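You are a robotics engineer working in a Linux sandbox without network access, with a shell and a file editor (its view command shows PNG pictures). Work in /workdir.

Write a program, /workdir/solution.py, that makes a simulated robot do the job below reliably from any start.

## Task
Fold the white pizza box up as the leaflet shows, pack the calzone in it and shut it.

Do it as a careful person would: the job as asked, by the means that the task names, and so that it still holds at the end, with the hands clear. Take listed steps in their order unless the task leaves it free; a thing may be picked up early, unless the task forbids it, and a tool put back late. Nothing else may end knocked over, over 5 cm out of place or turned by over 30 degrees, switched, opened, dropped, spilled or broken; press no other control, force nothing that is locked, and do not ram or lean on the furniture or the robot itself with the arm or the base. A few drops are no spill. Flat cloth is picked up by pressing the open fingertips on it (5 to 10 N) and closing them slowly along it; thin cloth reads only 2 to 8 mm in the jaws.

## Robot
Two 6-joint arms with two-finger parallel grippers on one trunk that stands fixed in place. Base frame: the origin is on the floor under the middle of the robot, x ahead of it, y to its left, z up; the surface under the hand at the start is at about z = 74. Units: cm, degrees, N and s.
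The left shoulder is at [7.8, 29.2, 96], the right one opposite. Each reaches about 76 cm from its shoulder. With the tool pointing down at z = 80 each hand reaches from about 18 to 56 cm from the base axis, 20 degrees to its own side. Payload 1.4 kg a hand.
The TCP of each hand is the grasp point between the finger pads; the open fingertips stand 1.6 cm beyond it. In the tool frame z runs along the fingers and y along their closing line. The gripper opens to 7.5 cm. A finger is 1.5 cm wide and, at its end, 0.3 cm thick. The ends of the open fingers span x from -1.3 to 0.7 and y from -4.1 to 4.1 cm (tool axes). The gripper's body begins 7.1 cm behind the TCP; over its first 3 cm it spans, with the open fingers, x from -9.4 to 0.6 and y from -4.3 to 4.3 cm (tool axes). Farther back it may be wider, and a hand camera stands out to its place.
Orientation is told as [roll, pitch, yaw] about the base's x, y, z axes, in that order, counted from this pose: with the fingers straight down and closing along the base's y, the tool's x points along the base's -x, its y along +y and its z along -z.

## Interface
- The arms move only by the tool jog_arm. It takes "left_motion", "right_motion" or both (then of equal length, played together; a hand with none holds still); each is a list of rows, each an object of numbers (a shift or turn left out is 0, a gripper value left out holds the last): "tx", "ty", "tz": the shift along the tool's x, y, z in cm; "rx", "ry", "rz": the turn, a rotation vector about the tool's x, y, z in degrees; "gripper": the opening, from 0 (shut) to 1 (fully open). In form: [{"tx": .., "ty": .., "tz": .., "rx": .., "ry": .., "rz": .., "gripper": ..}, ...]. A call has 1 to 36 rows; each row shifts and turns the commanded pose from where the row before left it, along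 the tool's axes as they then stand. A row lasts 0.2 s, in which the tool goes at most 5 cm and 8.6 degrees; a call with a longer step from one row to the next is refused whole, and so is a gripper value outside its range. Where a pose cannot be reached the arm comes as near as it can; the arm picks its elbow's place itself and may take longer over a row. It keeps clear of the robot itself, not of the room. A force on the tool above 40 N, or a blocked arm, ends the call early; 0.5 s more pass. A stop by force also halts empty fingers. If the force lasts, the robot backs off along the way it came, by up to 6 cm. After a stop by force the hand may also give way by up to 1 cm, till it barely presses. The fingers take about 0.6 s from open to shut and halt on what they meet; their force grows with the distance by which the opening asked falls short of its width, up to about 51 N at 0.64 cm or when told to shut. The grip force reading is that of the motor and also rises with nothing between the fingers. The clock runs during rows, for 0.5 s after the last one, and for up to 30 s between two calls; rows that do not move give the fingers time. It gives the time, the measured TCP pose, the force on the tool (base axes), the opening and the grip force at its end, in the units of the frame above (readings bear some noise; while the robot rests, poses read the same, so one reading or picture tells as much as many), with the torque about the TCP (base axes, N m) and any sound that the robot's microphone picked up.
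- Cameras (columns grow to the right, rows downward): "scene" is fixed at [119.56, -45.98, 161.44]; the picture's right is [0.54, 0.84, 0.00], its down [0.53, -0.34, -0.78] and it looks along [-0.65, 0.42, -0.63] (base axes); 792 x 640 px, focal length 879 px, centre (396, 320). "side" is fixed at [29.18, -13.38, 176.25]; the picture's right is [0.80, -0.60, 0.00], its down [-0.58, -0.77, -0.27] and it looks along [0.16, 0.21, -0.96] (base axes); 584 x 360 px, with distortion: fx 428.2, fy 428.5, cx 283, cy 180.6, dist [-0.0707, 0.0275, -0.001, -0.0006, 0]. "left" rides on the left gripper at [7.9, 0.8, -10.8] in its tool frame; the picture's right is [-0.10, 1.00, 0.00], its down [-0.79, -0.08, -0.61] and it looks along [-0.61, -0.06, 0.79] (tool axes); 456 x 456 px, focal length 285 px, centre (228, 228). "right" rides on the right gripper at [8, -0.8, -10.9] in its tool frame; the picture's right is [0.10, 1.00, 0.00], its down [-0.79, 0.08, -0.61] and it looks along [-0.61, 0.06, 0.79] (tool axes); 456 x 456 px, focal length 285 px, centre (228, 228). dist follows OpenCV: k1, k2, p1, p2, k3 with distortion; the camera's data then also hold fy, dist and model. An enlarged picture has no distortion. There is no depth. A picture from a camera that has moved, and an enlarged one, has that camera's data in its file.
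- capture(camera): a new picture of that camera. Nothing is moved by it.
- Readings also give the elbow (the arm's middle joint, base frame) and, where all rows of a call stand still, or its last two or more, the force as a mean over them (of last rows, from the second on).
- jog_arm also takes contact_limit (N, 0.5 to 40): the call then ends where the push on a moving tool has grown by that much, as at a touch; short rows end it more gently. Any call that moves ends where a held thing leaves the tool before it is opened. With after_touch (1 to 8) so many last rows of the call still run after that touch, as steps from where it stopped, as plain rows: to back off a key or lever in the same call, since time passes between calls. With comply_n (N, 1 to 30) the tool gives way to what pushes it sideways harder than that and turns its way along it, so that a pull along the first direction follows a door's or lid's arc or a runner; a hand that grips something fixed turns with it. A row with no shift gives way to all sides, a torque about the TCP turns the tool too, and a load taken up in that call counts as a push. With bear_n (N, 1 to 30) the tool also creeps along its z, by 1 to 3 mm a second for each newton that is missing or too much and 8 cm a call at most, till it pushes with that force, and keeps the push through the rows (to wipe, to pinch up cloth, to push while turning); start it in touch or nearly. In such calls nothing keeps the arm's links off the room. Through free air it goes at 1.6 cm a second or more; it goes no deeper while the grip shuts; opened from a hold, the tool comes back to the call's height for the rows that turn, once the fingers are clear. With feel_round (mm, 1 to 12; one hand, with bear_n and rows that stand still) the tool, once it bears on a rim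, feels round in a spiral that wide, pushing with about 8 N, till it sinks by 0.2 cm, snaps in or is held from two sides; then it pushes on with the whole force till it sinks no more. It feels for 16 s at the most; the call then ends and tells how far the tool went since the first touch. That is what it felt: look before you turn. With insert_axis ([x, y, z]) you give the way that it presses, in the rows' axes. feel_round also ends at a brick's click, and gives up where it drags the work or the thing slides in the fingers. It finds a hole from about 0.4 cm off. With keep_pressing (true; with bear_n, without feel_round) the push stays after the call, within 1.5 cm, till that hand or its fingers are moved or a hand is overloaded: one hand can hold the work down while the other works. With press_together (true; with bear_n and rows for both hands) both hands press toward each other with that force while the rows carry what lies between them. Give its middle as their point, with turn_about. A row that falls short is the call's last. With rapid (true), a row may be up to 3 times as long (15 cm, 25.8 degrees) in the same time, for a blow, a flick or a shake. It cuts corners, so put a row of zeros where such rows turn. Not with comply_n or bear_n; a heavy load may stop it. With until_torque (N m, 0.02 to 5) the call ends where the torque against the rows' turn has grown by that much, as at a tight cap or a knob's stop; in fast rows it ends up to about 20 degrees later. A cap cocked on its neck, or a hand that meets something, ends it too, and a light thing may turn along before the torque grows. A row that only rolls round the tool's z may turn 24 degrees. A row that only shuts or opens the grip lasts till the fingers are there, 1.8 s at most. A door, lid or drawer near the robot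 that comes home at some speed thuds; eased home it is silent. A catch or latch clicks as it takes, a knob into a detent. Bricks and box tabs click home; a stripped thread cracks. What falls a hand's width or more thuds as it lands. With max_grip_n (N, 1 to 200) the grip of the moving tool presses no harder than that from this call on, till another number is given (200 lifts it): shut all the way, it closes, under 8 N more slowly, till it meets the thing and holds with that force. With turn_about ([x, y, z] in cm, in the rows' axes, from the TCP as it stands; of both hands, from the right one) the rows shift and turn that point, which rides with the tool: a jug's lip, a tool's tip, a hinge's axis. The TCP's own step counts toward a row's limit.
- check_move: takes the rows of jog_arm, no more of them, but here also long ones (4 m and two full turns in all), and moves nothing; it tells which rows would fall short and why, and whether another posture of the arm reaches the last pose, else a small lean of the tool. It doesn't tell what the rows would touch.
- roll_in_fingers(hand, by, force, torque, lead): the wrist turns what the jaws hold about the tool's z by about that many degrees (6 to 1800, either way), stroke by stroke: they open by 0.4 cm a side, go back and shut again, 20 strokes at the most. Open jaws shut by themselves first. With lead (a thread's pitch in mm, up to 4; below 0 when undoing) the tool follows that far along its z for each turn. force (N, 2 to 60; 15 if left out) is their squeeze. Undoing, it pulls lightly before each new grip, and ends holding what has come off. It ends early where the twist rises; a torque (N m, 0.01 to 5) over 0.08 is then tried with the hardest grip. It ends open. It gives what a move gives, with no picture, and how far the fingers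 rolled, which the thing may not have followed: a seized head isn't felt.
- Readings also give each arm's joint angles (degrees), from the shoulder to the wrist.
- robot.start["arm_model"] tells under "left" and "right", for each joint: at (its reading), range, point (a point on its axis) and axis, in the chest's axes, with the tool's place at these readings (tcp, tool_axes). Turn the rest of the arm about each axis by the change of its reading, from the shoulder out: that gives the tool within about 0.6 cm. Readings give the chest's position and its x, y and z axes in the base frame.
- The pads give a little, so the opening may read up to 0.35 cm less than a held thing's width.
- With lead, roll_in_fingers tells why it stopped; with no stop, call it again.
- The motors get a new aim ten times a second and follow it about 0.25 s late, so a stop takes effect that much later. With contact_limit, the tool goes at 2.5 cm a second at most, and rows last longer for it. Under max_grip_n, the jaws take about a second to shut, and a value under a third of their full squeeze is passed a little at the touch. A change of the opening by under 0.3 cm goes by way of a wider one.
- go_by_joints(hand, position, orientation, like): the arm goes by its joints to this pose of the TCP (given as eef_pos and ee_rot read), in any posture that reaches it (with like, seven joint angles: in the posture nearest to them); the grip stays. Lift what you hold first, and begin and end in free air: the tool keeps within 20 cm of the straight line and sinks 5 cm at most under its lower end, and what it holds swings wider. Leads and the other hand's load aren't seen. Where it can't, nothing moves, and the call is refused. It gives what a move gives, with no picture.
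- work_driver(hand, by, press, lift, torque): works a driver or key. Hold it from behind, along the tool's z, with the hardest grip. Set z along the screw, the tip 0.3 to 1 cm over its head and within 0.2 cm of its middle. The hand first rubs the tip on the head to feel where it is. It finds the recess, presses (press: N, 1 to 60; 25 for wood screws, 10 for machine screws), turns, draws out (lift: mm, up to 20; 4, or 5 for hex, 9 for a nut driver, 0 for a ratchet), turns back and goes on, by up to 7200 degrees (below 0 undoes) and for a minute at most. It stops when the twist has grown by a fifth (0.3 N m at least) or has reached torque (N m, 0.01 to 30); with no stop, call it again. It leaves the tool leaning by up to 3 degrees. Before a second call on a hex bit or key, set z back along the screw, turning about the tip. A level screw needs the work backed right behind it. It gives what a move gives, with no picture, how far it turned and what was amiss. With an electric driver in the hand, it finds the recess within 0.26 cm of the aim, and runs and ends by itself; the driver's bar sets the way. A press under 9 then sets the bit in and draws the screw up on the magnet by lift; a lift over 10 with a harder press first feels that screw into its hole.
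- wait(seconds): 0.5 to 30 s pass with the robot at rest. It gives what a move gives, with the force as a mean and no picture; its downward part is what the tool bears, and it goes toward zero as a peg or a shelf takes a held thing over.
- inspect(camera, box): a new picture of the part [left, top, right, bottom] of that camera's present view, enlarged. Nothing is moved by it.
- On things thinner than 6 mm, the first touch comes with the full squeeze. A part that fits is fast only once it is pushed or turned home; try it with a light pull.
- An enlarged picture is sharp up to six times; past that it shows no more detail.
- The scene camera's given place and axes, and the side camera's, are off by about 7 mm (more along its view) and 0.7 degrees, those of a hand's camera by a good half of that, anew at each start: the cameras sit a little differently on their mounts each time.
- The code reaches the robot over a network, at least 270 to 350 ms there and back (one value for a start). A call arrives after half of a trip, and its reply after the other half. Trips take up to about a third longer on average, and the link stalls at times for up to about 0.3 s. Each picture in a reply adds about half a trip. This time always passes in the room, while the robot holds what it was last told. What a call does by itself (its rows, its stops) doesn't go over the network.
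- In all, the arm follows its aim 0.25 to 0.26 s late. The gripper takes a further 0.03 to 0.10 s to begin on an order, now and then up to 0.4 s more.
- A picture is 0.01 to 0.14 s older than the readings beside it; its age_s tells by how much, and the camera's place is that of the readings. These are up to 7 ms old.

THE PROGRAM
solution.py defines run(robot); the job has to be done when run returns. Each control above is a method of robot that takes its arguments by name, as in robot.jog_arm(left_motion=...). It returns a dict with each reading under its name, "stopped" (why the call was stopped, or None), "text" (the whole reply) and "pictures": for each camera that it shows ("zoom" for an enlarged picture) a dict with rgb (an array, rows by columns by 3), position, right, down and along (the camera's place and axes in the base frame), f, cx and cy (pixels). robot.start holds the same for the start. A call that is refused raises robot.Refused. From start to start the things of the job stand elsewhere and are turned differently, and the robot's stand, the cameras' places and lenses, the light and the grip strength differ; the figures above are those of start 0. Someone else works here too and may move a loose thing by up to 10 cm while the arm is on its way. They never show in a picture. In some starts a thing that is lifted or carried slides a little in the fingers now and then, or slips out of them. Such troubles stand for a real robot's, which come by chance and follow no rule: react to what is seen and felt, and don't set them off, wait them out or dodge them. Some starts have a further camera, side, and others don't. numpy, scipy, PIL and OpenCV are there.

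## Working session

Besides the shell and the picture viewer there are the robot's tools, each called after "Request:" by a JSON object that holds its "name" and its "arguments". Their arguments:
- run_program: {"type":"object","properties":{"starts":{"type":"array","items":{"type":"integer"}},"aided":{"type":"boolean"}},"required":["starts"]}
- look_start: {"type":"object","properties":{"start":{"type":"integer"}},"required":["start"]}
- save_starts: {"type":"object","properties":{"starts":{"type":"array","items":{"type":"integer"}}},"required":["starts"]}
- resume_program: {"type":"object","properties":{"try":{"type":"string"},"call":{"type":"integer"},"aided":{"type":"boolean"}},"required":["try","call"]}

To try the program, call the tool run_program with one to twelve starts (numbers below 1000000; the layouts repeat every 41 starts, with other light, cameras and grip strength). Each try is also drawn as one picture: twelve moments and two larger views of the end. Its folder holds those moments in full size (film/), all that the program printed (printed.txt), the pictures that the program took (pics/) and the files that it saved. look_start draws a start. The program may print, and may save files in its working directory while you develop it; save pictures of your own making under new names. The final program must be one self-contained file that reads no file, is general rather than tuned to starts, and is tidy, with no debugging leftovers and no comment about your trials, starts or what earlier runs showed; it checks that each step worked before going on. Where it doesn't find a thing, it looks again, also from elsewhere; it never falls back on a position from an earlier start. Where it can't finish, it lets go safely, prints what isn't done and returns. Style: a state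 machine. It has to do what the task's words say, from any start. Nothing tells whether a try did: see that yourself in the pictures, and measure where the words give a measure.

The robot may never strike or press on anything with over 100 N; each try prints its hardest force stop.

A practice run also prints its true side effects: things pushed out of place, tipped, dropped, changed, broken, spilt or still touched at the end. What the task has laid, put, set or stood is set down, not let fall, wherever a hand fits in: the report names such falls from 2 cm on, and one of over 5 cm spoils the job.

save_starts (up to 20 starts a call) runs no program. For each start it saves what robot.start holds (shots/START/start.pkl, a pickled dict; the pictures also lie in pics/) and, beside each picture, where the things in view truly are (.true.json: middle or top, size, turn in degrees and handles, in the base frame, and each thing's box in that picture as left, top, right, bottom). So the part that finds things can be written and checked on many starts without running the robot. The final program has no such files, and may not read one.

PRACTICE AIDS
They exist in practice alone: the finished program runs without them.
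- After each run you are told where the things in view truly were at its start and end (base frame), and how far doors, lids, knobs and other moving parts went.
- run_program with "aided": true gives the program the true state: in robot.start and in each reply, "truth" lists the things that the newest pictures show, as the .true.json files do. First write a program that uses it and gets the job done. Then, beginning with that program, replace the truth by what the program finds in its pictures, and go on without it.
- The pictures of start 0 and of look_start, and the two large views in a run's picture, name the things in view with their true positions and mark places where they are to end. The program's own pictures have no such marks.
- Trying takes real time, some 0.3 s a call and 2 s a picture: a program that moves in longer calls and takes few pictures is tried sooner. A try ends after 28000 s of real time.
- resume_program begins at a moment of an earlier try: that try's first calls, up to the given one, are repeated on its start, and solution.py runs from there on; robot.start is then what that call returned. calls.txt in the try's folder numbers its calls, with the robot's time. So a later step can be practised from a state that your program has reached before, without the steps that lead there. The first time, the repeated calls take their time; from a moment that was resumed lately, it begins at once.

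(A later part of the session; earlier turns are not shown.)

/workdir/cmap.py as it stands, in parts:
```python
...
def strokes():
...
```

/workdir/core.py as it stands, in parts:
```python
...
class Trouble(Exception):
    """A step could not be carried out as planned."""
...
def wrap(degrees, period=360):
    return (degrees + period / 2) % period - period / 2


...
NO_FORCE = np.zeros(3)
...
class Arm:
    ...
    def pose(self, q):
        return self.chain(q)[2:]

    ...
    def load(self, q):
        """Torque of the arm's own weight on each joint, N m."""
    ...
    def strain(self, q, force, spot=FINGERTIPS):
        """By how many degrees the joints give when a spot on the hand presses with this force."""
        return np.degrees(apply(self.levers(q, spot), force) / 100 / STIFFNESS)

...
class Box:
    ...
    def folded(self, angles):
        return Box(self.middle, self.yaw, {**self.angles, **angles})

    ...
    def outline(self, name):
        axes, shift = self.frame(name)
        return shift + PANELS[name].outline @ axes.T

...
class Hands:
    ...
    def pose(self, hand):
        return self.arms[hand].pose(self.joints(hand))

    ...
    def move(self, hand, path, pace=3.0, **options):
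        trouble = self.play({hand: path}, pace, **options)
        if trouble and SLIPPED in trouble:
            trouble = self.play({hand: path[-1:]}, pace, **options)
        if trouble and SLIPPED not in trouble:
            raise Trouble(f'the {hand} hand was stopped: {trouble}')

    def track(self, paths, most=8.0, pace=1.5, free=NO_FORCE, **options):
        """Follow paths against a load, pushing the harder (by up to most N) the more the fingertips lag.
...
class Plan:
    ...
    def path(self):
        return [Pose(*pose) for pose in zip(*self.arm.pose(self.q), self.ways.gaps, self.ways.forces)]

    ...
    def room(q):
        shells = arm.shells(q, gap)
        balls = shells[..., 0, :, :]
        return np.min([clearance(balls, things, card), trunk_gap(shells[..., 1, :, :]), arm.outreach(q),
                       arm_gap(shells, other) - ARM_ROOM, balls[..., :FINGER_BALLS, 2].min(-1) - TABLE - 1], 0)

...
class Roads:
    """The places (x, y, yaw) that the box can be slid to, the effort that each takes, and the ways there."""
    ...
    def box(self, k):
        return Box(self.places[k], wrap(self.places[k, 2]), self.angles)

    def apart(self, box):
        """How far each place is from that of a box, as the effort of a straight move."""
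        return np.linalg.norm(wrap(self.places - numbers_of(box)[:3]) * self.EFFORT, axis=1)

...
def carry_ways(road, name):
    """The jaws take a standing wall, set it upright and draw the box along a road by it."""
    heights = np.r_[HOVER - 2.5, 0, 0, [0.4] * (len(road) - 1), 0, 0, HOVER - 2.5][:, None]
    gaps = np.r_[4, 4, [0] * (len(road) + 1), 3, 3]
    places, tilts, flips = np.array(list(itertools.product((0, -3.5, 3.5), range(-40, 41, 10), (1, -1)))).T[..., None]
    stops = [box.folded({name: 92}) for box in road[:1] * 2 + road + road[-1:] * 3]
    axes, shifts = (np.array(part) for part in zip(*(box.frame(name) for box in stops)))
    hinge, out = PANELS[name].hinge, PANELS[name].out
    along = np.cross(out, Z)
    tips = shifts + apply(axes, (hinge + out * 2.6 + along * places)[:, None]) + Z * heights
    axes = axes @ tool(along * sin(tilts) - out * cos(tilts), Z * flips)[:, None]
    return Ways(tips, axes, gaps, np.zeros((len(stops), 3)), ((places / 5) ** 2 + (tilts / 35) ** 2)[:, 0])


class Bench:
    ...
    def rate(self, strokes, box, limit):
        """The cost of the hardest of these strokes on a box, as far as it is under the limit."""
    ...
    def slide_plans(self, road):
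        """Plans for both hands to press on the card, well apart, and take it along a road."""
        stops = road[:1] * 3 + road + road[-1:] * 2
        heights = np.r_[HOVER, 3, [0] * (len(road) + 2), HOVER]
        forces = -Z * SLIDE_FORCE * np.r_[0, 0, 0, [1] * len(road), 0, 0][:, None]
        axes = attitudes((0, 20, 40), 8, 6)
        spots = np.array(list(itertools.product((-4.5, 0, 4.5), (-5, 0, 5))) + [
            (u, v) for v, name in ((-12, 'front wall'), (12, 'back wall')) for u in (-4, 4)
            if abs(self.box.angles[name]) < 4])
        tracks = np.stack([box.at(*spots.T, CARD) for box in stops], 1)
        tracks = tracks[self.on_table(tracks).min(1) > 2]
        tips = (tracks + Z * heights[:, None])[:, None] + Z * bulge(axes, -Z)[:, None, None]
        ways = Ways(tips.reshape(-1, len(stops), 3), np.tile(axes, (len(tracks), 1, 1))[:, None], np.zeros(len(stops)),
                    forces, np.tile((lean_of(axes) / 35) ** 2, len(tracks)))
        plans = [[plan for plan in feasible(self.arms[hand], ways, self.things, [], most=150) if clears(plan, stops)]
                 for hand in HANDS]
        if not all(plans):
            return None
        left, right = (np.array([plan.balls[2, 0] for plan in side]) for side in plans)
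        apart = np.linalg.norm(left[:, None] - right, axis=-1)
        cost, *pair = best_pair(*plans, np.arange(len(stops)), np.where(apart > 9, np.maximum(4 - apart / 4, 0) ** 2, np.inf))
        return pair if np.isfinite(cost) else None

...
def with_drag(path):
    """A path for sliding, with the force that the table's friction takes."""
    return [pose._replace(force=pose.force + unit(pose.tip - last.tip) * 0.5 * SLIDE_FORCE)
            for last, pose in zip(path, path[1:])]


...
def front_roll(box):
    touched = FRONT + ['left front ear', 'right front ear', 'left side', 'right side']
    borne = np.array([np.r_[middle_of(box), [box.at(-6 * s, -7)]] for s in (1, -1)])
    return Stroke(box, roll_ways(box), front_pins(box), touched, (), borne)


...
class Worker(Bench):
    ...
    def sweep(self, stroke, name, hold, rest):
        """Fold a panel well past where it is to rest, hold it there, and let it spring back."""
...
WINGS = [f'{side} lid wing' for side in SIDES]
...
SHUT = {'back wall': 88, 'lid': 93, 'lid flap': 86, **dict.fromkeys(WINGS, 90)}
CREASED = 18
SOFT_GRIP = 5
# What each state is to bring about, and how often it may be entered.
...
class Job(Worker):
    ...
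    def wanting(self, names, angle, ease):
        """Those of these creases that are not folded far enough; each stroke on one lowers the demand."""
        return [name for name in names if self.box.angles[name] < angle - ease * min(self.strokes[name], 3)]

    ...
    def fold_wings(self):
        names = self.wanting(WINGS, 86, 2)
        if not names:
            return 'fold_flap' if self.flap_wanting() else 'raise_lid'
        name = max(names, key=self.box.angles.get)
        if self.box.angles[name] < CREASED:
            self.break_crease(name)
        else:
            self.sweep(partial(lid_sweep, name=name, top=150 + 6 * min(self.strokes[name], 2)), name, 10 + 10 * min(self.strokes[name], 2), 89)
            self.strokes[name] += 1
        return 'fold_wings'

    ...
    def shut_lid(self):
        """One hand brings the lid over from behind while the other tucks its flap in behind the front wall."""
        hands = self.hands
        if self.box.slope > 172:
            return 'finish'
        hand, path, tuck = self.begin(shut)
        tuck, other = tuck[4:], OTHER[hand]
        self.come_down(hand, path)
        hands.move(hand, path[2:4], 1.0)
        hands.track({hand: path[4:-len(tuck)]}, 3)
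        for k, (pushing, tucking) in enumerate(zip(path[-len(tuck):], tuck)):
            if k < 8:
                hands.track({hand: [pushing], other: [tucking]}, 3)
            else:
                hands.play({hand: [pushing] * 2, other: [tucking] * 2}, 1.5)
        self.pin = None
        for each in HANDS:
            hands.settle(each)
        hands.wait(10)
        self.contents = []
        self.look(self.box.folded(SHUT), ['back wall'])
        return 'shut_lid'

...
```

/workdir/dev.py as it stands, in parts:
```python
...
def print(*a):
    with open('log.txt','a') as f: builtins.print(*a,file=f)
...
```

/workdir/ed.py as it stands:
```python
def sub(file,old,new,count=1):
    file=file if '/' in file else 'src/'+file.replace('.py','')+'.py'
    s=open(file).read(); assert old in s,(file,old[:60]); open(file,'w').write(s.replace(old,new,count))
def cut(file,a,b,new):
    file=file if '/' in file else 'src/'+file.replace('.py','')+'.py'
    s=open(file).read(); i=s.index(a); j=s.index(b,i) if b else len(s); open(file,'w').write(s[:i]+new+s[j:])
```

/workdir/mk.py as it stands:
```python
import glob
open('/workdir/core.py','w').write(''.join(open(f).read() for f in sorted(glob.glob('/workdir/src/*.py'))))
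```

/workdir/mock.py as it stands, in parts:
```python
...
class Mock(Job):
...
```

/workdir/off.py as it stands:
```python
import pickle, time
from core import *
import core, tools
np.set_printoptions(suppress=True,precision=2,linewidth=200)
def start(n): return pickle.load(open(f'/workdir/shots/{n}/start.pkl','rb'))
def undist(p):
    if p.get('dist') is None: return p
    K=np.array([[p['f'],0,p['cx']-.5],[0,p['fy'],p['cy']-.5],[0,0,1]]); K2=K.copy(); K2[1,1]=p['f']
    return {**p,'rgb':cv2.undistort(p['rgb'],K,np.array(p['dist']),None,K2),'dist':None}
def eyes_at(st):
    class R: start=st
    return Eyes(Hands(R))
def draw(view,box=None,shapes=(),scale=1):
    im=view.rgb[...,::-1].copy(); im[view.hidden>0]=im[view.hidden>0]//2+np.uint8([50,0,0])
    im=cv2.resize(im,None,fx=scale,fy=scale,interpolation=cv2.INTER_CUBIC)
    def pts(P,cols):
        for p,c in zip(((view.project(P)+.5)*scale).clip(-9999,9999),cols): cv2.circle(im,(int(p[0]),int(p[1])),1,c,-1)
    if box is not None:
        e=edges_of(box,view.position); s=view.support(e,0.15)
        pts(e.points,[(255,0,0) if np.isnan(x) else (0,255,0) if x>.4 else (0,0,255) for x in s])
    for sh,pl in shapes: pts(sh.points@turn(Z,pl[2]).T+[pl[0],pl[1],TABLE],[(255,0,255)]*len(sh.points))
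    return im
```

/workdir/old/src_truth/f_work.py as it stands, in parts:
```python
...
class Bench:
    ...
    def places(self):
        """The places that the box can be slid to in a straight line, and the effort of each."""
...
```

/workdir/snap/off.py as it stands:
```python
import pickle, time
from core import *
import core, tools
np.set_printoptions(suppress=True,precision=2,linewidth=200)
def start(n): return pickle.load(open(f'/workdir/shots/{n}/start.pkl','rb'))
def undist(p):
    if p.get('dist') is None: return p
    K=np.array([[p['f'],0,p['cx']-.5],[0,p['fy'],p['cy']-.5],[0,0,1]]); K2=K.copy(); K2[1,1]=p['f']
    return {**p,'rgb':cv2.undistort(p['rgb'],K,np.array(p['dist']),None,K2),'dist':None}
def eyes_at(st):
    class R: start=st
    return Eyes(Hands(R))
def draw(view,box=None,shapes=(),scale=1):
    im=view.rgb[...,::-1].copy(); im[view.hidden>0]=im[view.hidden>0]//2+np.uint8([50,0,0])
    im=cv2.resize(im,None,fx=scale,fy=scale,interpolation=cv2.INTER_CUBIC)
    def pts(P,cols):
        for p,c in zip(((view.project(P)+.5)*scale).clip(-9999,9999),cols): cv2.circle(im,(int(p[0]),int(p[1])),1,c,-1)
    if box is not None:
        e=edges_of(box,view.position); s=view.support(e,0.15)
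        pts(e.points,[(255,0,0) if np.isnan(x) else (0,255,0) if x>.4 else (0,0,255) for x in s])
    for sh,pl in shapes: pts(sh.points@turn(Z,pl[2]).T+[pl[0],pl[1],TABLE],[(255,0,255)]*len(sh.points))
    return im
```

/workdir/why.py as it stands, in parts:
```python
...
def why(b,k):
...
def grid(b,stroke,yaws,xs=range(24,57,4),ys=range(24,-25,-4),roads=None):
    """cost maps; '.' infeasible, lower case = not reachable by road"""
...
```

```bash
cd /workdir && cat > /tmp/e.py <<'EOF'
import sys; sys.path.insert(0,'/workdir')
from ed import *
sub('k_job',"names = self.wanting(WINGS, 86, 2)","names = self.wanting(WINGS, 92, 1)")
sub('k_job',"self.sweep(partial(lid_sweep, name=name, top=150 + 6 * min(self.strokes[name], 2)), name, 10 + 10 * min(self.strokes[name], 2), 89)",
 "self.sweep(partial(lid_sweep, name=name, top=165 + 3 * min(self.strokes[name], 2)), name, 25, 94)")
sub('f_work',"stops = [box.folded({name: 92}) for box in","stops = [box.folded({name: 89 if box.latched else 92}) for box in")
sub('k_job',"""        hands.track({hand: path[4:-len(tuck)]}, 3)
""","""        for k in range(4, len(path) - len(tuck)):
            if np.linalg.norm(hands.track({hand: path[k:k + 1]}, 3)[hand]) > 1.3:
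                hands.move(hand, [pose._replace(force=NO_FORCE) for pose in path[k - 1:6:-1]] + path[:1], 1.8)
                self.box = self.box.folded(AJAR)
                raise Trouble('a wing has caught on a side wall')
""")
sub('k_job',"CREASED = 18\n","AJAR = {'back wall': 42, 'lid': 19}\nCREASED = 18\n")
sub('f_work',"""        if not all(plans):
            return None
        left,""","""        if not all(plans):
            return None
        for plan in plans[0] + plans[1]:
            forces = [pose.force for pose in with_drag(plan.path[3:-2])]
            plan.cost += 0.4 * max(np.abs(plan.arm.strain(plan.q[4:-2], np.array(forces)[:, None])).max() - 5, 0) ** 2
        left,""")
EOF
python3 /tmp/e.py && python3 mk.py; grep -n "def apply" -A3 core.py; cat mock.py; cat why.py; cat t3.py
```

```text
68:def apply(matrix, v):
69-    return (matrix @ np.asarray(v, float)[..., None])[..., 0]
70-
71-
"""Planning-only run of the whole job on the saved layouts."""
from off import *
import sys, builtins
LAY=pickle.load(open('layouts.pkl','rb'))
class Fake:
    class Refused(Exception): pass
    def __init__(s,n):
        s.start=start(n); s.r={k:v for k,v in s.start.items() if k.endswith(('angles','width'))}; s.arms={h:Arm(s.start,h) for h in HANDS}; s.t=0; s.calls=0; s.hold=False
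    def wait(s,seconds): s.t+=seconds; return {**s.r,'text':'','stopped':None}
    def jog_arm(s,**k):
        text=''
        for h,a in s.arms.items():
            rows=k.get(h+'_motion')
            if not rows: continue
            tip,R=a.pose(a.angles(s.r[h+'_joint angles'])); p=tcp(tip,R)
            for r in rows:
                assert np.linalg.norm([r['tx'],r['ty'],r['tz']])<=5 and np.linalg.norm([r['rx'],r['ry'],r['rz']])<=8.6
                p=p+R@[r['tx'],r['ty'],r['tz']]; R=R@from_vector([r['rx'],r['ry'],r['rz']])
            q,room=a.solve(p+TIP*R[:,2],R); full=np.zeros(7); full[JOINTS]=MIDDLE+a.signs*(q-MIDDLE)
            s.r[h+'_joint angles']=full; s.r[h+'_grip_width']=max(rows[-1]['gripper']*JAWS,5*(k.get('max_grip_n')==5)); n=len(rows)
            if k.get('max_grip_n')==4: text='heard: click, click'
        s.t+=n*.2+.9; s.calls+=1
        return {**s.r,'text':text,'stopped':None}
class Mock(Job):
    def __init__(s,n):
        super().__init__(Fake(n)); lf,bd,ed,bx,cz=LAY[n]; s.log=[]
        s.leaflet=lf; s.board=np.r_[cz[:2],cz[2]]; s.edge=ed; s.box=Box(bx,bx[2]); s.cz=Lie(np.r_[cz[:2],TABLE+BOARD],cz[2]); s.t0=time.process_time()
        s.eyes.take=lambda *a:None
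        for h in HANDS: s.travel(h,mirrored(LOOKOUTS[0],h),0)
    def look(s,expected,loose=()):
        s.unpin(); s.box=expected
        if loose: s.log.append(''.join(w[0] for w in loose[0].split())+f':{s.cost:.0f}')
    def choose(s,k):
        r=super().choose(k); s.cost=r[0]; return r
    def aim(s,plan,ways): return nearest_path(ways(s.box),plan.path[1],0)
    def better_place(s,rate):
        t=time.process_time(); r=super().better_place(rate); t=time.process_time()-t
        if r: d=numbers_of(r)[:3]; s.log.append(f"[{d[0]:.0f},{d[1]:.0f},{d[2]:.0f} {t:.0f}s]")
        elif t>2: s.log.append(f'[stay {t:.0f}s]')
        return r
    def carry(s,p): s.log.append('C'+p[0].hand[0]); super().carry(p)
    def slide(s,p): s.log.append('S'); super().slide(p)
    def locate_calzone(s): return s.cz
    def see_calzone(s,*a):
        c=s.cz; s.cz=Lie(s.box.at(0,0,CARD),0); return c
    def recover(s):
        s.fails=getattr(s,'fails',0)+1
        if s.fails>2: raise KeyboardInterrupt
        return super().recover()
if __name__=='__main__':
  for n in map(int,sys.argv[1:]):
    m=Mock(n); core.print=lambda x:m.log.append('<'+x.replace('Trouble while ','')+'>')
    try: m.run('crease_front')
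    except KeyboardInterrupt: pass
    print(n,f'cpu {time.process_time()-m.t0:.0f} sim {m.hands.robot.t:.0f} calls {m.hands.robot.calls}',' '.join(m.log).replace('The box is folded, the calzone is in it and the lid is shut.','DONE'),flush=True)
from whatif import *
def why(b,k):
    card=k.box.blocks(k.touched); out=[]
    for h in HANDS:
        arm=b.arms[h]; w=k.ways; axes=np.broadcast_to(w.axes,w.tips.shape+(3,))
        q,room=arm.solve(w.tips,axes); r=room.min(1); j=np.abs(np.diff(q,axis=1)).max((1,2))<60; best=np.argmax(r)
        m=np.argmin(room[best]); lim=np.minimum(q[best,m]-arm.limits[:,0],arm.limits[:,1]-q[best,m])
        P=feasible(arm,w,b.things,card,k.swept)
        s=f'{h[0]}: ik {((r>3)&j).sum()}/{len(r)} best {r.max():.0f}@{m} j{lim.argmin()+1}:{lim.min():.0f} clear {len(P)}'+(f' c{P[0].cost:.1f}' if P else '')
        g=(r>3)&j
        if g.any() and not P:
            B=arm.balls(q[g],w.gaps); f=lambda t,c,sw:clearance(B,t,c,sw).min(1).max()
            s+=f' [none {f([],[],()):.1f} things {f(b.things,[],()):.1f} card {f([],card,()):.1f} swept {f([],[],k.swept):.1f}]'
        if k.pins is not None: s+=f' pins {len(feasible(arm,k.pins,b.things,k.box.blocks(),most=120))}'
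        out.append(s)
    builtins.print('  ',vec(numbers_of(k.box)[:3]),' | '.join(out),'=> %.1f'%b.choose(k)[0])
def vec(v): return '('+' '.join(f'{x:.0f}' for x in v)+')'
def grid(b,stroke,yaws,xs=range(24,57,4),ys=range(24,-25,-4),roads=None):
    """cost maps; '.' infeasible, lower case = not reachable by road"""
    rows=[['']*len(yaws) for x in xs]
    for k,yaw in enumerate(yaws):
        for i,x in enumerate(reversed(xs)):
            for y in ys:
                box=Box((x,y),yaw,b.box.angles); c=b.choose(stroke(box))[0]
                ok=roads is None or (roads.apart(box)+99*np.isinf(roads.efforts)).min()<.25
                rows[i][k]+=('.' if ok else ' ') if c>99 else ('0123456789' if ok else 'abcdefghij')[min(int(c),9)]
    builtins.print('    '+' | '.join(f'yaw {y}'.ljust(len(ys)) for y in yaws))
    for x,r in zip(reversed(xs),rows): builtins.print(f'{x:3d} '+' | '.join(r))
from mock import *
import traceback
class M(Mock):
    def recover(s): raise KeyboardInterrupt
    def travel(s,hand,end,gap,grip=FULL_GRIP,polite=True):
        try: super().travel(hand,end,gap,grip,polite)
        except Trouble:
            h=s.hands; arm=s.arms[hand]; o=h.shells(OTHER[hand])
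            print([f.name for f in traceback.extract_stack()][-5:],hand,'pin',s.pin and s.pin.hand,'box',numbers_of(s.box)[:3],'other',h.joints(OTHER[hand]).round())
            for q in (h.joints(hand),end):
                sh=arm.shells(q,gap); b=sh[0]
                print('  ',q.round(),arm.pose(q)[0].round(),'things %.1f card %.1f trunk %.1f arms %.1f all %.1f'%((block_gap(b,s.things)-1-RADII).min(),(block_gap(b,s.box.blocks())-RADII).min(),trunk_gap(sh[1]),arm_gap(sh,o)-ARM_ROOM,clearance(b,s.things,s.box.blocks())))
            raise
for n in map(int,sys.argv[1:]):
    m=M(n); core.print=lambda x:m.log.append('<'+x.replace('Trouble while ','')+'>')
    try: m.run('crease_front')
    except KeyboardInterrupt: pass
    print(n,' '.join(m.log).replace('The box is folded, the calzone is in it and the lid is shut.','DONE'),flush=True)
```

```bash
cd /workdir && cat > /tmp/e.py <<'EOF'
import sys; sys.path.insert(0,'/workdir')
from ed import *
sub('f_work',"np.array(forces)[:, None])).max()","forces)).max()")
sub('./mock.py',"s.eyes.take=lambda *a:None","s.eyes.take=lambda *a:types.SimpleNamespace(position=np.zeros(3)); core.board_rise=lambda *a:0")
sub('./mock.py',"import sys, builtins","import sys, builtins, types")
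sub('./mock.py',"s.edge=ed;","s.edge=(ed[0],10.5 if n==19 else ed[1]+1);")
EOF
python3 /tmp/e.py && python3 mk.py; python3 -c "
import pickle,numpy as np
np.set_printoptions(suppress=True,precision=0,linewidth=200)
L=pickle.load(open('layouts.pkl','rb'))
for n in (L if isinstance(L,dict) else range(len(L))):
    lf,bd,ed,bx,cz=L[n]; print(n,'leaf',np.array(lf),'board',np.array(bd),'edge',round(np.degrees(np.arctan2(ed[0][1],ed[0][0]))),round(ed[1]),'box',np.array(bx),'cz',np.array(cz))
"; (timeout 500 python3 mock.py 0 3 10 > /tmp/m1.txt 2>&1 &) ; timeout 500 python3 mock.py 17 28 14 > /tmp/m2.txt 2>&1; sleep 20; cat /tmp/m1.txt /tmp/m2.txt
```

```text
0 leaf [ 57.  37. -54.] board [ 60. -10. -81.] edge 46 15 box [35. 15. 70.] cz [ 59.  -9. -80.]
1 leaf [ 64.  45. -46.] board [70. -7. -9.] edge 46 19 box [47. 19. 75.] cz [ 69.  -7. 170.]
2 leaf [ 60.  33. -53.] board [ 70. -14. -45.] edge 45 14 box [38.  5. 16.] cz [ 70. -14. -47.]
3 leaf [ 45.  38. -61.] board [ 54. -14.  -9.] edge 44 11 box [32. 12. 38.] cz [ 53. -13. 169.]
4 leaf [ 88.  29. -97.] board [ 49. -12.  38.] edge -1 34 box [ 49.  17. -13.] cz [  54.  -17. -132.]
5 leaf [ 58.  24. -43.] board [ 66. -18.  19.] edge 45 10 box [29.  7. 46.] cz [ 67. -18.  19.]
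6 leaf [ 61.  38. -53.] board [ 61. -14.  26.] edge 45 15 box [43. 13. 75.] cz [ 60. -13.  24.]
7 leaf [ 51.  43. -32.] board [ 60. -17.  -8.] edge 44 16 box [40. 10. 66.] cz [ 59. -17.  -6.]
8 leaf [ 40.  47. -27.] board [ 61. -11.  62.] edge 46 9 box [32.  8. 24.] cz [  61.  -10. -115.]
9 leaf [  85.   21. -104.] board [ 61. -15.  -9.] edge 0 34 box [51. 18. 15.] cz [ 60. -15. 172.]
10 leaf [ 48.  42. -44.] board [46. -1. 54.] edge 45 14 box [27. 20. 74.] cz [  47.   -1. -128.]
11 leaf [ 84.  26. -90.] board [ 60. -20.  68.] edge 0 30 box [ 49.  19. -17.] cz [ 60. -19.  72.]
12 leaf [ 55.  38. -48.] board [ 21. -45. -60.] edge 45 15 box [34.  8. 21.] cz [ 60.  -5. -93.]
13 leaf [ 55.  46. -36.] board [ 62.  -8. -73.] edge 46 14 box [25. 16. 38.] cz [ 62.  -6. 107.]
14 leaf [ 61.  37. -58.] board [ 71. -17.  92.] edge 45 14 box [39.  1. 45.] cz [ 70. -17.  92.]
15 leaf [ 80.  21. -90.] board [ 52. -18.  45.] edge 0 34 box [46. 19.  2.] cz [  53.  -20. -129.]
16 leaf [ 68.  15. -98.] board [ 54. -20. -47.] edge 0 20 box [ 35.  16. -17.] cz [ 55. -20. 132.]
17 leaf [ 49.  41. -37.] board [ 55.  -8. -41.] edge 45 11 box [27. 15. 61.] cz [ 54.  -8. -40.]
18 leaf [ 86.  12. -87.] board [ 49. -24. -49.] edge 0 30 box [ 49.  18. -30.] cz [ 48. -22. 129.]
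19 leaf [ 62.  29. -56.] board [  57.  -18. -103.] edge 45 14 box [39.  8. 21.] cz [ 58. -18.  77.]
20 leaf [ 46.  55. -27.] board [ 61.   8. -15.] edge 45 19 box [30. 27. 56.] cz [ 61.   8. 164.]
21 leaf [ 73.  27. -61.] board [ 68. -18. -26.] edge 46 20 box [45.  6. 65.] cz [ 67. -18. 153.]
22 leaf [ 52.  41. -44.] board [ 63. -18.  38.] edge 47 14 box [38.  3. 48.] cz [  63.  -18. -144.]
23 leaf [ 63.  31. -44.] board [ 58. -12. -19.] edge 46 10 box [32.  8. 21.] cz [ 58. -12. 161.]
24 leaf [ 65.  34. -39.] board [ 68. -22. -45.] edge 45 14 box [39. 13. 17.] cz [ 68. -21. 134.]
25 leaf [ 60.  48. -49.] board [63. -5. -8.] edge 45 20 box [36. 17. 37.] cz [ 62.  -5. 174.]
26 leaf [ 54.  36. -49.] board [ 57. -14. -11.] edge 45 11 box [31. 16. 39.] cz [ 57. -13. -12.]
27 leaf [ 59.  35. -41.] board [ 54. -10.  26.] edge 41 16 box [30. 21. 81.] cz [53. -9. 26.]
28 leaf [ 51.  48. -32.] board [ 69.   8. -38.] edge 44 21 box [36. 14. 75.] cz [ 68.   9. -39.]
29 leaf [ 65.  27. -58.] board [ 63. -11.  43.] edge 46 10 box [34.  6. 49.] cz [  62.  -11. -137.]
0 cpu 19 sim 956 calls 374 [29,15,58 0s] S iw:1 ls:2 ls:1 rs:0 rs:1 ls:3 [32,9,22 1s] Cl rs:1 rs:4 [38,-9,-2 1s] Cl ls:2 fw:1 lf:0 lf:1 llw:2 [35,-6,-20 2s] Cr llw:3 [38,-9,16 0s] Cr rlw:0 rlw:1 [38,-3,4 1s] Cr bw:0 bw:2 bw:2 <DONE>
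3 cpu 10 sim 456 calls 181 iw:2 [20,21,80 1s] S ls:18 ls:2 [28,12,68 0s] Cr rs:0 rs:1 ls:5 rs:17 [44,6,80 1s] Cr ls:3 rs:3 <raising the front wall: there is no place for the box where the arms reach it> <raising the front wall: there is no place for the box where the arms reach it> <raising the front wall: there is no place for the box where the arms reach it>
10 cpu 10 sim 436 calls 164 iw:4 ls:2 ls:1 rs:0 rs:2 [21,20,62 2s] Cl ls:2 rs:7 [39,20,98 1s] Cl ls:3 [30,23,56 1s] Cl rs:7 <raising the front wall: there is no place for the box where the arms reach it> <raising the front wall: there is no place for the box where the arms reach it> <raising the front wall: there is no place for the box where the arms reach it>
17 cpu 7 sim 403 calls 153 iw:1 [27,18,79 0s] S ls:1 ls:1 rs:0 rs:2 [36,18,73 0s] Cl ls:5 rs:6 [36,21,55 0s] Cl rs:18 <folding the ears in: there is no place for the box where the arms reach it> <folding the ears in: there is no place for the box where the arms reach it> <folding the ears in: there is no place for the box where the arms reach it>
28 cpu 21 sim 1006 calls 405 [30,17,57 0s] S iw:2 [36,23,57 0s] S ls:0 ls:1 rs:0 [36,23,81 0s] Cl rs:5 rs:5 ls:6 [36,20,63 0s] Cl rs:5 [39,26,57 1s] Cl ls:14 [36,2,-3 2s] Cl fw:0 lf:0 lf:4 llw:1 [42,-4,-3 3s] Cl llw:2 [42,-4,21 0s] Cr rlw:1 rlw:1 bw:0 bw:2 bw:2 <DONE>
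14 cpu 35 sim 815 calls 318 iw:1 [39,7,57 0s] S ls:0 ls:1 rs:0 rs:1 rs:3 [48,-5,15 5s] Cr ls:2 ls:2 [42,-5,3 2s] Cr rs:3 [36,-5,-9 0s] Cr fw:0 lf:0 lf:1 llw:3 llw:4 [36,-5,15 0s] Cr rlw:1 rlw:2 bw:0 <packing the calzone: there is no place for the box where the arms reach it> <packing the calzone: there is no place for the box where the arms reach it> <packing the calzone: there is no place for the box where the arms reach it>
```

```bash
cd /workdir && cat > top.py <<'EOF'
from mock import *
def draw(b,boxes,title='',S=4):
    im=np.full((110*S,130*S,3),255,np.uint8)
    px=lambda p:np.int32(np.round(np.stack([(70-p[...,1])*S,(95-p[...,0])*S],-1)))
    def blk(k,c):
        pts=np.array([k.middle+k.axes@(k.half*s) for s in itertools.product((-1,1),repeat=3)]); cv2.polylines(im,[cv2.convexHull(px(pts))],True,c,1)
    for k in b.things: blk(k,(0,0,200))
    blk(BEAM,(150,150,150)); cv2.circle(im,tuple(map(int,px(np.zeros(3)))),int(COLUMN*S),(0,0,0),1)
    n=b.edge[0]; t=np.cross(Z,n); cv2.polylines(im,[px(np.array([n*b.edge[1]+t*150,n*b.edge[1]-t*150]))],False,(0,130,0),1)
    for y in(30,-30): cv2.circle(im,tuple(map(int,px(np.array([6,y,0])))),3,(0,0,0),-1); cv2.circle(im,tuple(map(int,px(np.array([6,y,0])))),49*S,(220,220,220),1)
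    for box,c in zip(boxes,[(200,0,0),(0,150,200),(200,0,200),(0,180,0)]):
        for name in NAMES: cv2.polylines(im,[px(box.outline(name))],True,c,1)
    cv2.putText(im,title,(5,15),0,.5,(0,0,0),1); return im
if __name__=='__main__':
    ims=[]
    for n in map(int,sys.argv[1:]):
        m=Mock(n); ims.append(draw(m,[m.box],str(n)))
    while len(ims)%3: ims.append(ims[0]*0)
    cv2.imwrite('v/top.png',np.vstack([np.hstack(ims[k:k+3]) for k in range(0,len(ims),3)]))
EOF
python3 top.py 0 3 10 17 20 14
```

```text
(no output)
```

View /workdir/v/top.png

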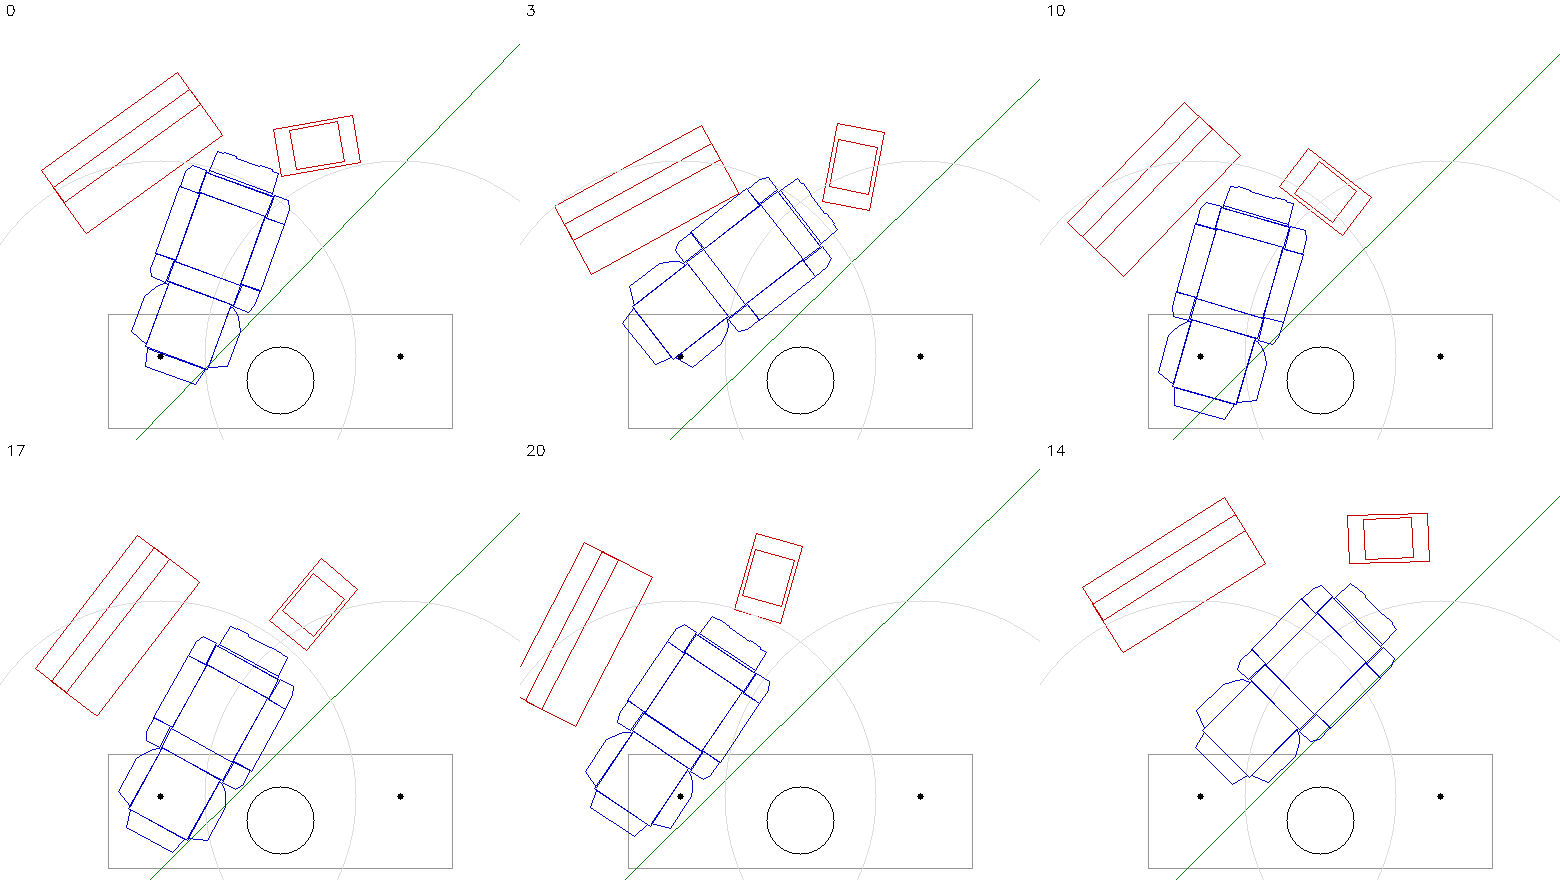

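```bash
cd /workdir && cat > t12.py <<'EOF'
from top import *
A={'inner wall':22,'left side':89,'right side':89}
E={k:92 for k in EARS}
def scan(m,angles,strokes,sp=.45):
    m.box=m.box.folded(angles); R=Roads(m.box,m.things,m.on_table); tried=np.full(len(R.places),9.); out=[]
    for k in np.argsort(-R.room):
        if tried[k]>=sp:
            tried=np.minimum(tried,R.apart(R.box(k))); out.append((m.rate(strokes,R.box(k),np.inf),k))
    out.sort(); f=lambda c,k:f"{c:.1f}({R.places[k,0]:.0f},{R.places[k,1]:.0f},{wrap(R.places[k,2]):.0f}|{R.room[k]:.0f})"
    return f"free {len(R.places)} reach {np.isfinite(R.efforts).sum()} tried {len(out)}\n     reach: "+' '.join([f(c,k) for c,k in out if c<99 and np.isfinite(R.efforts[k])][:4])+'\n     other: '+' '.join([f(c,k) for c,k in out if c<99 and np.isinf(R.efforts[k])][:7])
for n in map(int,sys.argv[1:]):
    m=Mock(n)
    builtins.print(n,'raise',scan(m,{**A,**E},[front_raise]))
    builtins.print(n,'roll',scan(m,{**A,**E,**RAISED},[front_roll]))
    for e in ('left back ear','right back ear','left front ear','right front ear'):
        builtins.print(n,e,scan(m,{**A,**{k:0 for k in EARS},'front wall':0,'wall top':0},[partial(ear_sweep,name=e)]))
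EOF
(timeout 550 python3 t12.py 3 0 > /tmp/m1.txt 2>&1 &) ; timeout 550 python3 t12.py 10 17 > /tmp/m2.txt 2>&1; sleep 15; cat /tmp/m1.txt /tmp/m2.txt
```

```text
3 raise free 148 reach 10 tried 45
     reach: 0.8(32,12,26|-1) 1.9(32,15,38|1) 2.3(32,15,50|-1)
     other: 0.7(28,-3,8|1) 0.7(28,3,14|-0) 0.9(28,6,176|0) 4.1(56,6,-88|-0) 7.3(58,3,-100|-1) 10.0(64,9,-76|-0) 11.3(64,12,-64|0)
3 roll free 342 reach 56 tried 77
     reach: 1.6(28,3,14|-0) 1.8(28,-3,8|1)
     other: 
3 left back ear free 2251 reach 1833 tried 430
     reach: 1.2(38,-12,-22|-2) 1.2(32,-9,-28|-2) 1.4(34,-9,-40|-2) 1.5(34,-6,-10|-2)
     other: 7.1(52,-15,158|-2) 7.4(52,-15,146|-2) 18.4(52,-15,122|-2)
3 right back ear free 2251 reach 1833 tried 430
     reach: 1.3(34,-6,-160|-2) 1.3(38,-6,-178|-2) 2.0(34,-3,-172|-2) 2.3(26,3,2|-2)
     other: 1.3(38,6,-142|-2) 1.9(44,9,-160|-2) 2.4(34,-0,-124|-2) 5.3(52,-12,38|-2) 6.1(56,-15,176|-2) 6.7(56,-15,-166|-2) 10.6(52,-9,62|-2)
3 left front ear free 2251 reach 1833 tried 430
     reach: 1.2(40,12,26|-2) 1.3(32,-3,20|-2) 1.3(32,6,20|-2) 1.3(38,15,20|-2)
     other: 2.2(34,-0,-124|-2) 2.8(38,3,-130|-2) 2.9(34,-3,-112|-2) 3.0(38,6,-142|-2) 4.7(52,-15,-10|-2) 5.3(52,-12,-136|-2) 5.7(52,-12,-160|-2)
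3 right front ear free 2251 reach 1833 tried 430
     reach: 1.2(32,3,158|-2) 1.3(38,-3,158|-2) 1.3(32,-9,-16|-2) 1.3(34,-0,164|-2)
     other: 2.6(44,9,-160|-2) 3.5(44,6,-148|-2) 4.7(52,-9,170|-2) 6.5(52,-15,-28|-2) 10.5(52,-15,-40|-2) 18.4(52,-27,-100|-2) 22.1(52,-15,-94|-2)
0 raise free 511 reach 299 tried 101
     reach: 0.3(32,0,22|3) 0.3(32,12,22|2) 0.3(32,6,16|4) 0.3(35,0,10|3)
     other: 0.3(32,9,-170|2) 0.4(32,6,178|-1) 0.4(32,12,178|3) 0.4(38,6,178|1) 0.5(35,9,172|3) 0.5(35,3,-170|-0) 0.6(41,0,172|-1)
0 roll free 660 reach 403 tried 131
     reach: 0.6(32,3,4|2) 0.8(35,-3,-2|1) 1.0(29,0,-14|-0) 1.4(29,9,4|1)
     other: 0.5(35,3,-170|-0) 0.7(38,0,-176|-1) 0.9(32,6,-176|-0) 1.0(32,6,-164|-1) 1.0(29,9,-170|0) 1.1(32,12,-176|3) 1.4(29,18,-176|2)
0 left back ear free 371 reach 185 tried 77
     reach: 1.5(35,-6,-8|1) 1.6(32,-3,-14|-1) 1.8(38,-3,-2|-1) 1.8(38,-9,-2|1)
     other: 1.6(35,6,-176|1) 1.6(41,0,172|-1) 1.8(41,0,160|-1) 1.9(35,9,172|3) 1.9(35,15,172|-1) 2.0(38,6,166|1) 2.0(32,12,178|3)
0 right back ear free 371 reach 185 tried 77
     reach: 1.4(32,9,22|1) 1.6(32,0,-2|2) 1.7(38,-9,-2|1) 1.8(38,-3,-2|-1)
     other: 2.2(32,30,-164|-1) 2.5(35,6,-176|1) 2.5(35,15,-176|-0) 2.7(38,3,178|1) 2.7(38,12,178|-0) 2.8(41,0,172|-1) 3.2(41,0,160|-1)
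0 left front ear free 371 reach 185 tried 77
     reach: 1.2(38,-6,10|2) 1.2(32,3,22|1) 1.2(35,-3,22|2) 1.2(32,9,22|1)
     other: 1.9(32,9,-170|2) 1.9(35,6,-176|1) 2.5(38,3,178|1) 2.5(32,12,178|3) 2.5(32,12,166|2) 2.5(29,15,-176|2) 2.7(35,9,172|3)
0 right front ear free 371 reach 185 tried 77
     reach: 1.4(32,-3,-14|-1) 1.6(35,-6,-8|1) 1.7(38,-9,-2|1) 1.8(29,9,4|1)
     other: 1.2(41,3,148|-1) 1.2(38,12,178|-0) 1.2(35,9,172|3) 1.2(38,6,154|0) 1.3(41,0,160|-1) 1.3(32,12,154|-0) 1.3(38,6,136|0)
10 raise free 3276 reach 3068 tried 635
     reach: 0.5(30,8,8|-2) 0.6(30,2,14|-2) 0.6(33,5,-16|-2) 0.6(30,14,-4|-2)
     other: 1.8(45,-1,26|-2) 2.7(36,20,-154|-2)
10 roll free 4070 reach 3861 tried 735
     reach: 1.0(33,5,-16|-2) 1.2(30,8,-10|-2) 1.3(30,5,2|-2) 1.7(27,14,8|-2)
     other: 
10 left back ear free 4538 reach 4213 tried 842
     reach: 1.2(33,5,-28|-2) 1.3(33,5,-16|-2) 1.5(30,-4,-22|-2) 1.5(30,2,-22|-2)
     other: 3.5(45,-1,-4|-3) 4.5(48,-1,8|-2) 4.5(48,2,20|-3) 4.8(45,-4,-16|-2) 4.8(48,2,32|-3) 5.2(45,-1,26|-2) 5.3(45,-1,38|-2)
10 right back ear free 4538 reach 4213 tried 842
     reach: 1.7(33,-1,-4|-3) 1.9(30,8,8|-2) 1.9(27,5,2|-2) 2.1(30,2,-10|-2)
     other: 1.9(36,20,-154|-2) 2.1(33,17,-142|-2) 2.2(42,20,-166|-2) 2.4(27,14,-124|-2) 2.8(39,23,-160|-3) 3.0(30,11,-130|-2) 4.7(45,-1,74|-2)
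10 left front ear free 4538 reach 4213 tried 842
     reach: 1.9(24,14,44|-2) 1.9(24,23,38|-2) 2.0(30,26,32|-2) 2.0(30,20,32|-2)
     other: 3.6(33,17,-142|-2) 3.6(30,11,-130|-2) 5.1(45,2,-124|-2) 5.3(48,2,-58|-2) 6.6(45,-1,-52|-2) 7.1(45,-1,-64|-2) 7.8(30,8,-118|-3)
10 right front ear free 4538 reach 4213 tried 842
     reach: 1.2(33,5,152|-2) 1.3(33,5,164|-2) 1.3(36,14,158|-2) 1.4(33,11,152|-0)
     other: 2.4(42,20,-166|-2) 4.3(45,2,176|-3) 4.3(48,-1,-178|-2) 4.7(48,-1,-166|-2) 4.8(48,2,-148|-3) 4.8(48,-1,170|-2) 5.2(45,-1,-154|-2)
17 raise free 5315 reach 4960 tried 890
     reach: 0.3(33,-3,19|-2) 0.3(33,3,19|-2) 0.3(33,9,19|-2) 0.3(36,-6,13|-2)
     other: 1.0(42,9,-143|-2) 1.2(39,12,-149|-3) 1.4(39,6,-137|-2) 1.9(45,12,-155|-2) 2.0(39,12,-137|-3) 3.5(54,-12,151|-2) 8.4(57,-6,-47|-3)
17 roll free 6185 reach 5814 tried 1039
     reach: 0.3(36,3,-23|-2) 0.3(39,-3,-23|-2) 0.3(36,-6,-161|-2) 0.5(39,0,-11|-2)
     other: 0.6(39,9,-143|-2)
17 left back ear free 5334 reach 4959 tried 914
     reach: 1.1(36,-3,-47|-2) 1.2(39,0,-41|-2) 1.2(33,-6,-23|-2) 1.2(36,3,-23|-2)
     other: 4.0(33,6,-125|-2) 4.7(33,0,-107|-2) 7.5(54,-12,55|-2) 12.3(54,-12,151|-2) 12.6(54,-9,121|-2) 14.5(54,-9,109|-2) 24.8(54,-9,85|-2)
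17 right back ear free 5334 reach 4959 tried 914
     reach: 1.2(36,-6,-173|-2) 1.3(36,-6,-161|-2) 1.3(39,-9,-167|-3) 1.4(39,-12,-149|-2)
     other: 2.0(39,9,-143|-2) 2.1(33,6,-125|-2) 2.3(48,15,-167|-2) 2.5(33,-6,-101|-2) 2.6(42,12,-149|-2) 2.8(33,-9,-89|-2) 3.1(45,15,-155|-3)
17 left front ear free 5334 reach 4959 tried 914
     reach: 1.2(36,-6,13|-2) 1.2(36,12,25|-2) 1.2(36,-6,25|-3) 1.2(39,-12,25|-3)
     other: 2.4(36,3,-119|-2) 2.7(39,9,-143|-2) 2.8(39,6,-131|-2) 3.0(33,6,-125|-2) 4.4(54,-9,13|-2) 4.6(51,-9,-29|-2) 5.0(42,12,-149|-2)
17 right front ear free 5334 reach 4959 tried 914
     reach: 1.2(36,0,157|-2) 1.3(36,-9,-17|-2) 1.3(33,6,163|2) 1.3(36,9,157|0)
     other: 2.2(51,12,-173|-2) 2.3(48,15,-167|-2) 3.3(45,15,-155|-3) 4.9(42,12,-149|-2) 7.4(51,-9,-41|-2) 7.7(51,-9,-53|-2) 8.7(54,-12,-119|-2)
```

```bash
cd /workdir && cat > t13.py <<'EOF'
from why import *
from mock import *
A={'inner wall':22,'left side':89,'right side':89}
E={k:92 for k in EARS}
m=Mock(10); m.leaflet=np.array([150,100,0.]); m.board=np.array([150,-100,0.]); m.edge=(m.edge[0],0)
m.box=m.box.folded({**A,**E}); builtins.print('raise'); grid(m,front_raise,(20,35,50,65,80,95,110),xs=range(26,45,3),ys=range(32,-5,-4))
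m.box=m.box.folded(RAISED); builtins.print('roll'); grid(m,front_roll,(20,35,50,65,80,95,110),xs=range(26,45,3),ys=range(32,-5,-4))
builtins.print('roll no pin'); grid(m,lambda b:front_roll(b)._replace(pins=None),(20,35,50,65,80,95,110),xs=range(26,45,3),ys=range(32,-5,-4))
for p in ((29,20,65),(29,24,80),(29,12,50),(32,16,35)): why(m,front_roll(Box(p,p[2],m.box.angles)))
EOF
python3 t13.py
```

```text
raise
    yaw 20     | yaw 35     | yaw 50     | yaw 65     | yaw 80     | yaw 95     | yaw 110   
 44 1100000000 | 2111111111 | .......... | .......... | .......... | .......... | ..........
 41 1100000000 | 1111000000 | .......223 | .......... | .......... | .......... | ..........
 38 1000000000 | 1110000000 | ...2111111 | .......... | .......... | .......... | ..........
 35 0000000000 | 1000000000 | .221100111 | .....43334 | .......... | .......... | ..........
 32 0000000000 | 0000000000 | 2211000011 | ...2222222 | .......... | .......... | .....43222
 29 1000000000 | 1000001100 | 2110111111 | .322211111 | .......... | .......... | ...3222222
 26 1111101000 | 1111100000 | 1111111111 | 3222111111 | ........54 | .......... | .952222222
roll
    yaw 20     | yaw 35     | yaw 50     | yaw 65     | yaw 80     | yaw 95     | yaw 110   
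 44 .......... | .......... | .......... | .......... | .......... | .......... | ..........
 41 .......... | .......... | .......... | .......... | .......... | .......... | ..........
 38 .......... | .......... | .......... | .......... | .......... | .......... | ..........
 35 .......... | .......... | .......... | .......... | .......... | .......... | ..........
 32 .......... | .......... | .......... | .......... | .......... | .......... | ...3......
 29 ......2222 | .......... | .......... | .......... | .......... | .......... | ..44......
 26 .....32223 | .......... | .......... | .......... | .......... | .......... | ..........
roll no pin
    yaw 20     | yaw 35     | yaw 50     | yaw 65     | yaw 80     | yaw 95     | yaw 110   
 44 .......... | .......... | .......... | .......... | .......... | .......... | ..........
 41 .......... | .......... | .......... | .......... | .......... | .......... | ..........
 38 .......... | .......... | .......... | .......... | .......... | .......... | ..........
 35 .......... | .......... | .......... | .......... | .......... | .......... | ..........
 32 .......... | ..1....... | 22........ | .......... | .......... | .......... | ...1......
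 29 ....1.1111 | ..0....... | 10........ | 1......... | .......... | .......... | ..11......
 26 ...1200000 | .101...... | 001....... | 02........ | .......... | ..200..... | .001......
   (29 20 65) l: ik 0/2 best -27@0 j4:-27 clear 0 pins 118 | r: ik 0/2 best -58@6 j6:-58 clear 0 pins 10 => inf
   (29 24 80) l: ik 0/2 best -13@0 j4:-13 clear 0 pins 107 | r: ik 0/2 best -83@0 j6:-34 clear 0 pins 8 => inf
   (29 12 50) l: ik 0/2 best -43@0 j4:-26 clear 0 pins 106 | r: ik 0/2 best -61@12 j6:-61 clear 0 pins 41 => inf
   (32 16 35) l: ik 0/2 best -21@0 j4:-21 clear 0 pins 120 | r: ik 0/2 best -51@0 j6:-51 clear 0 pins 34 => inf
```

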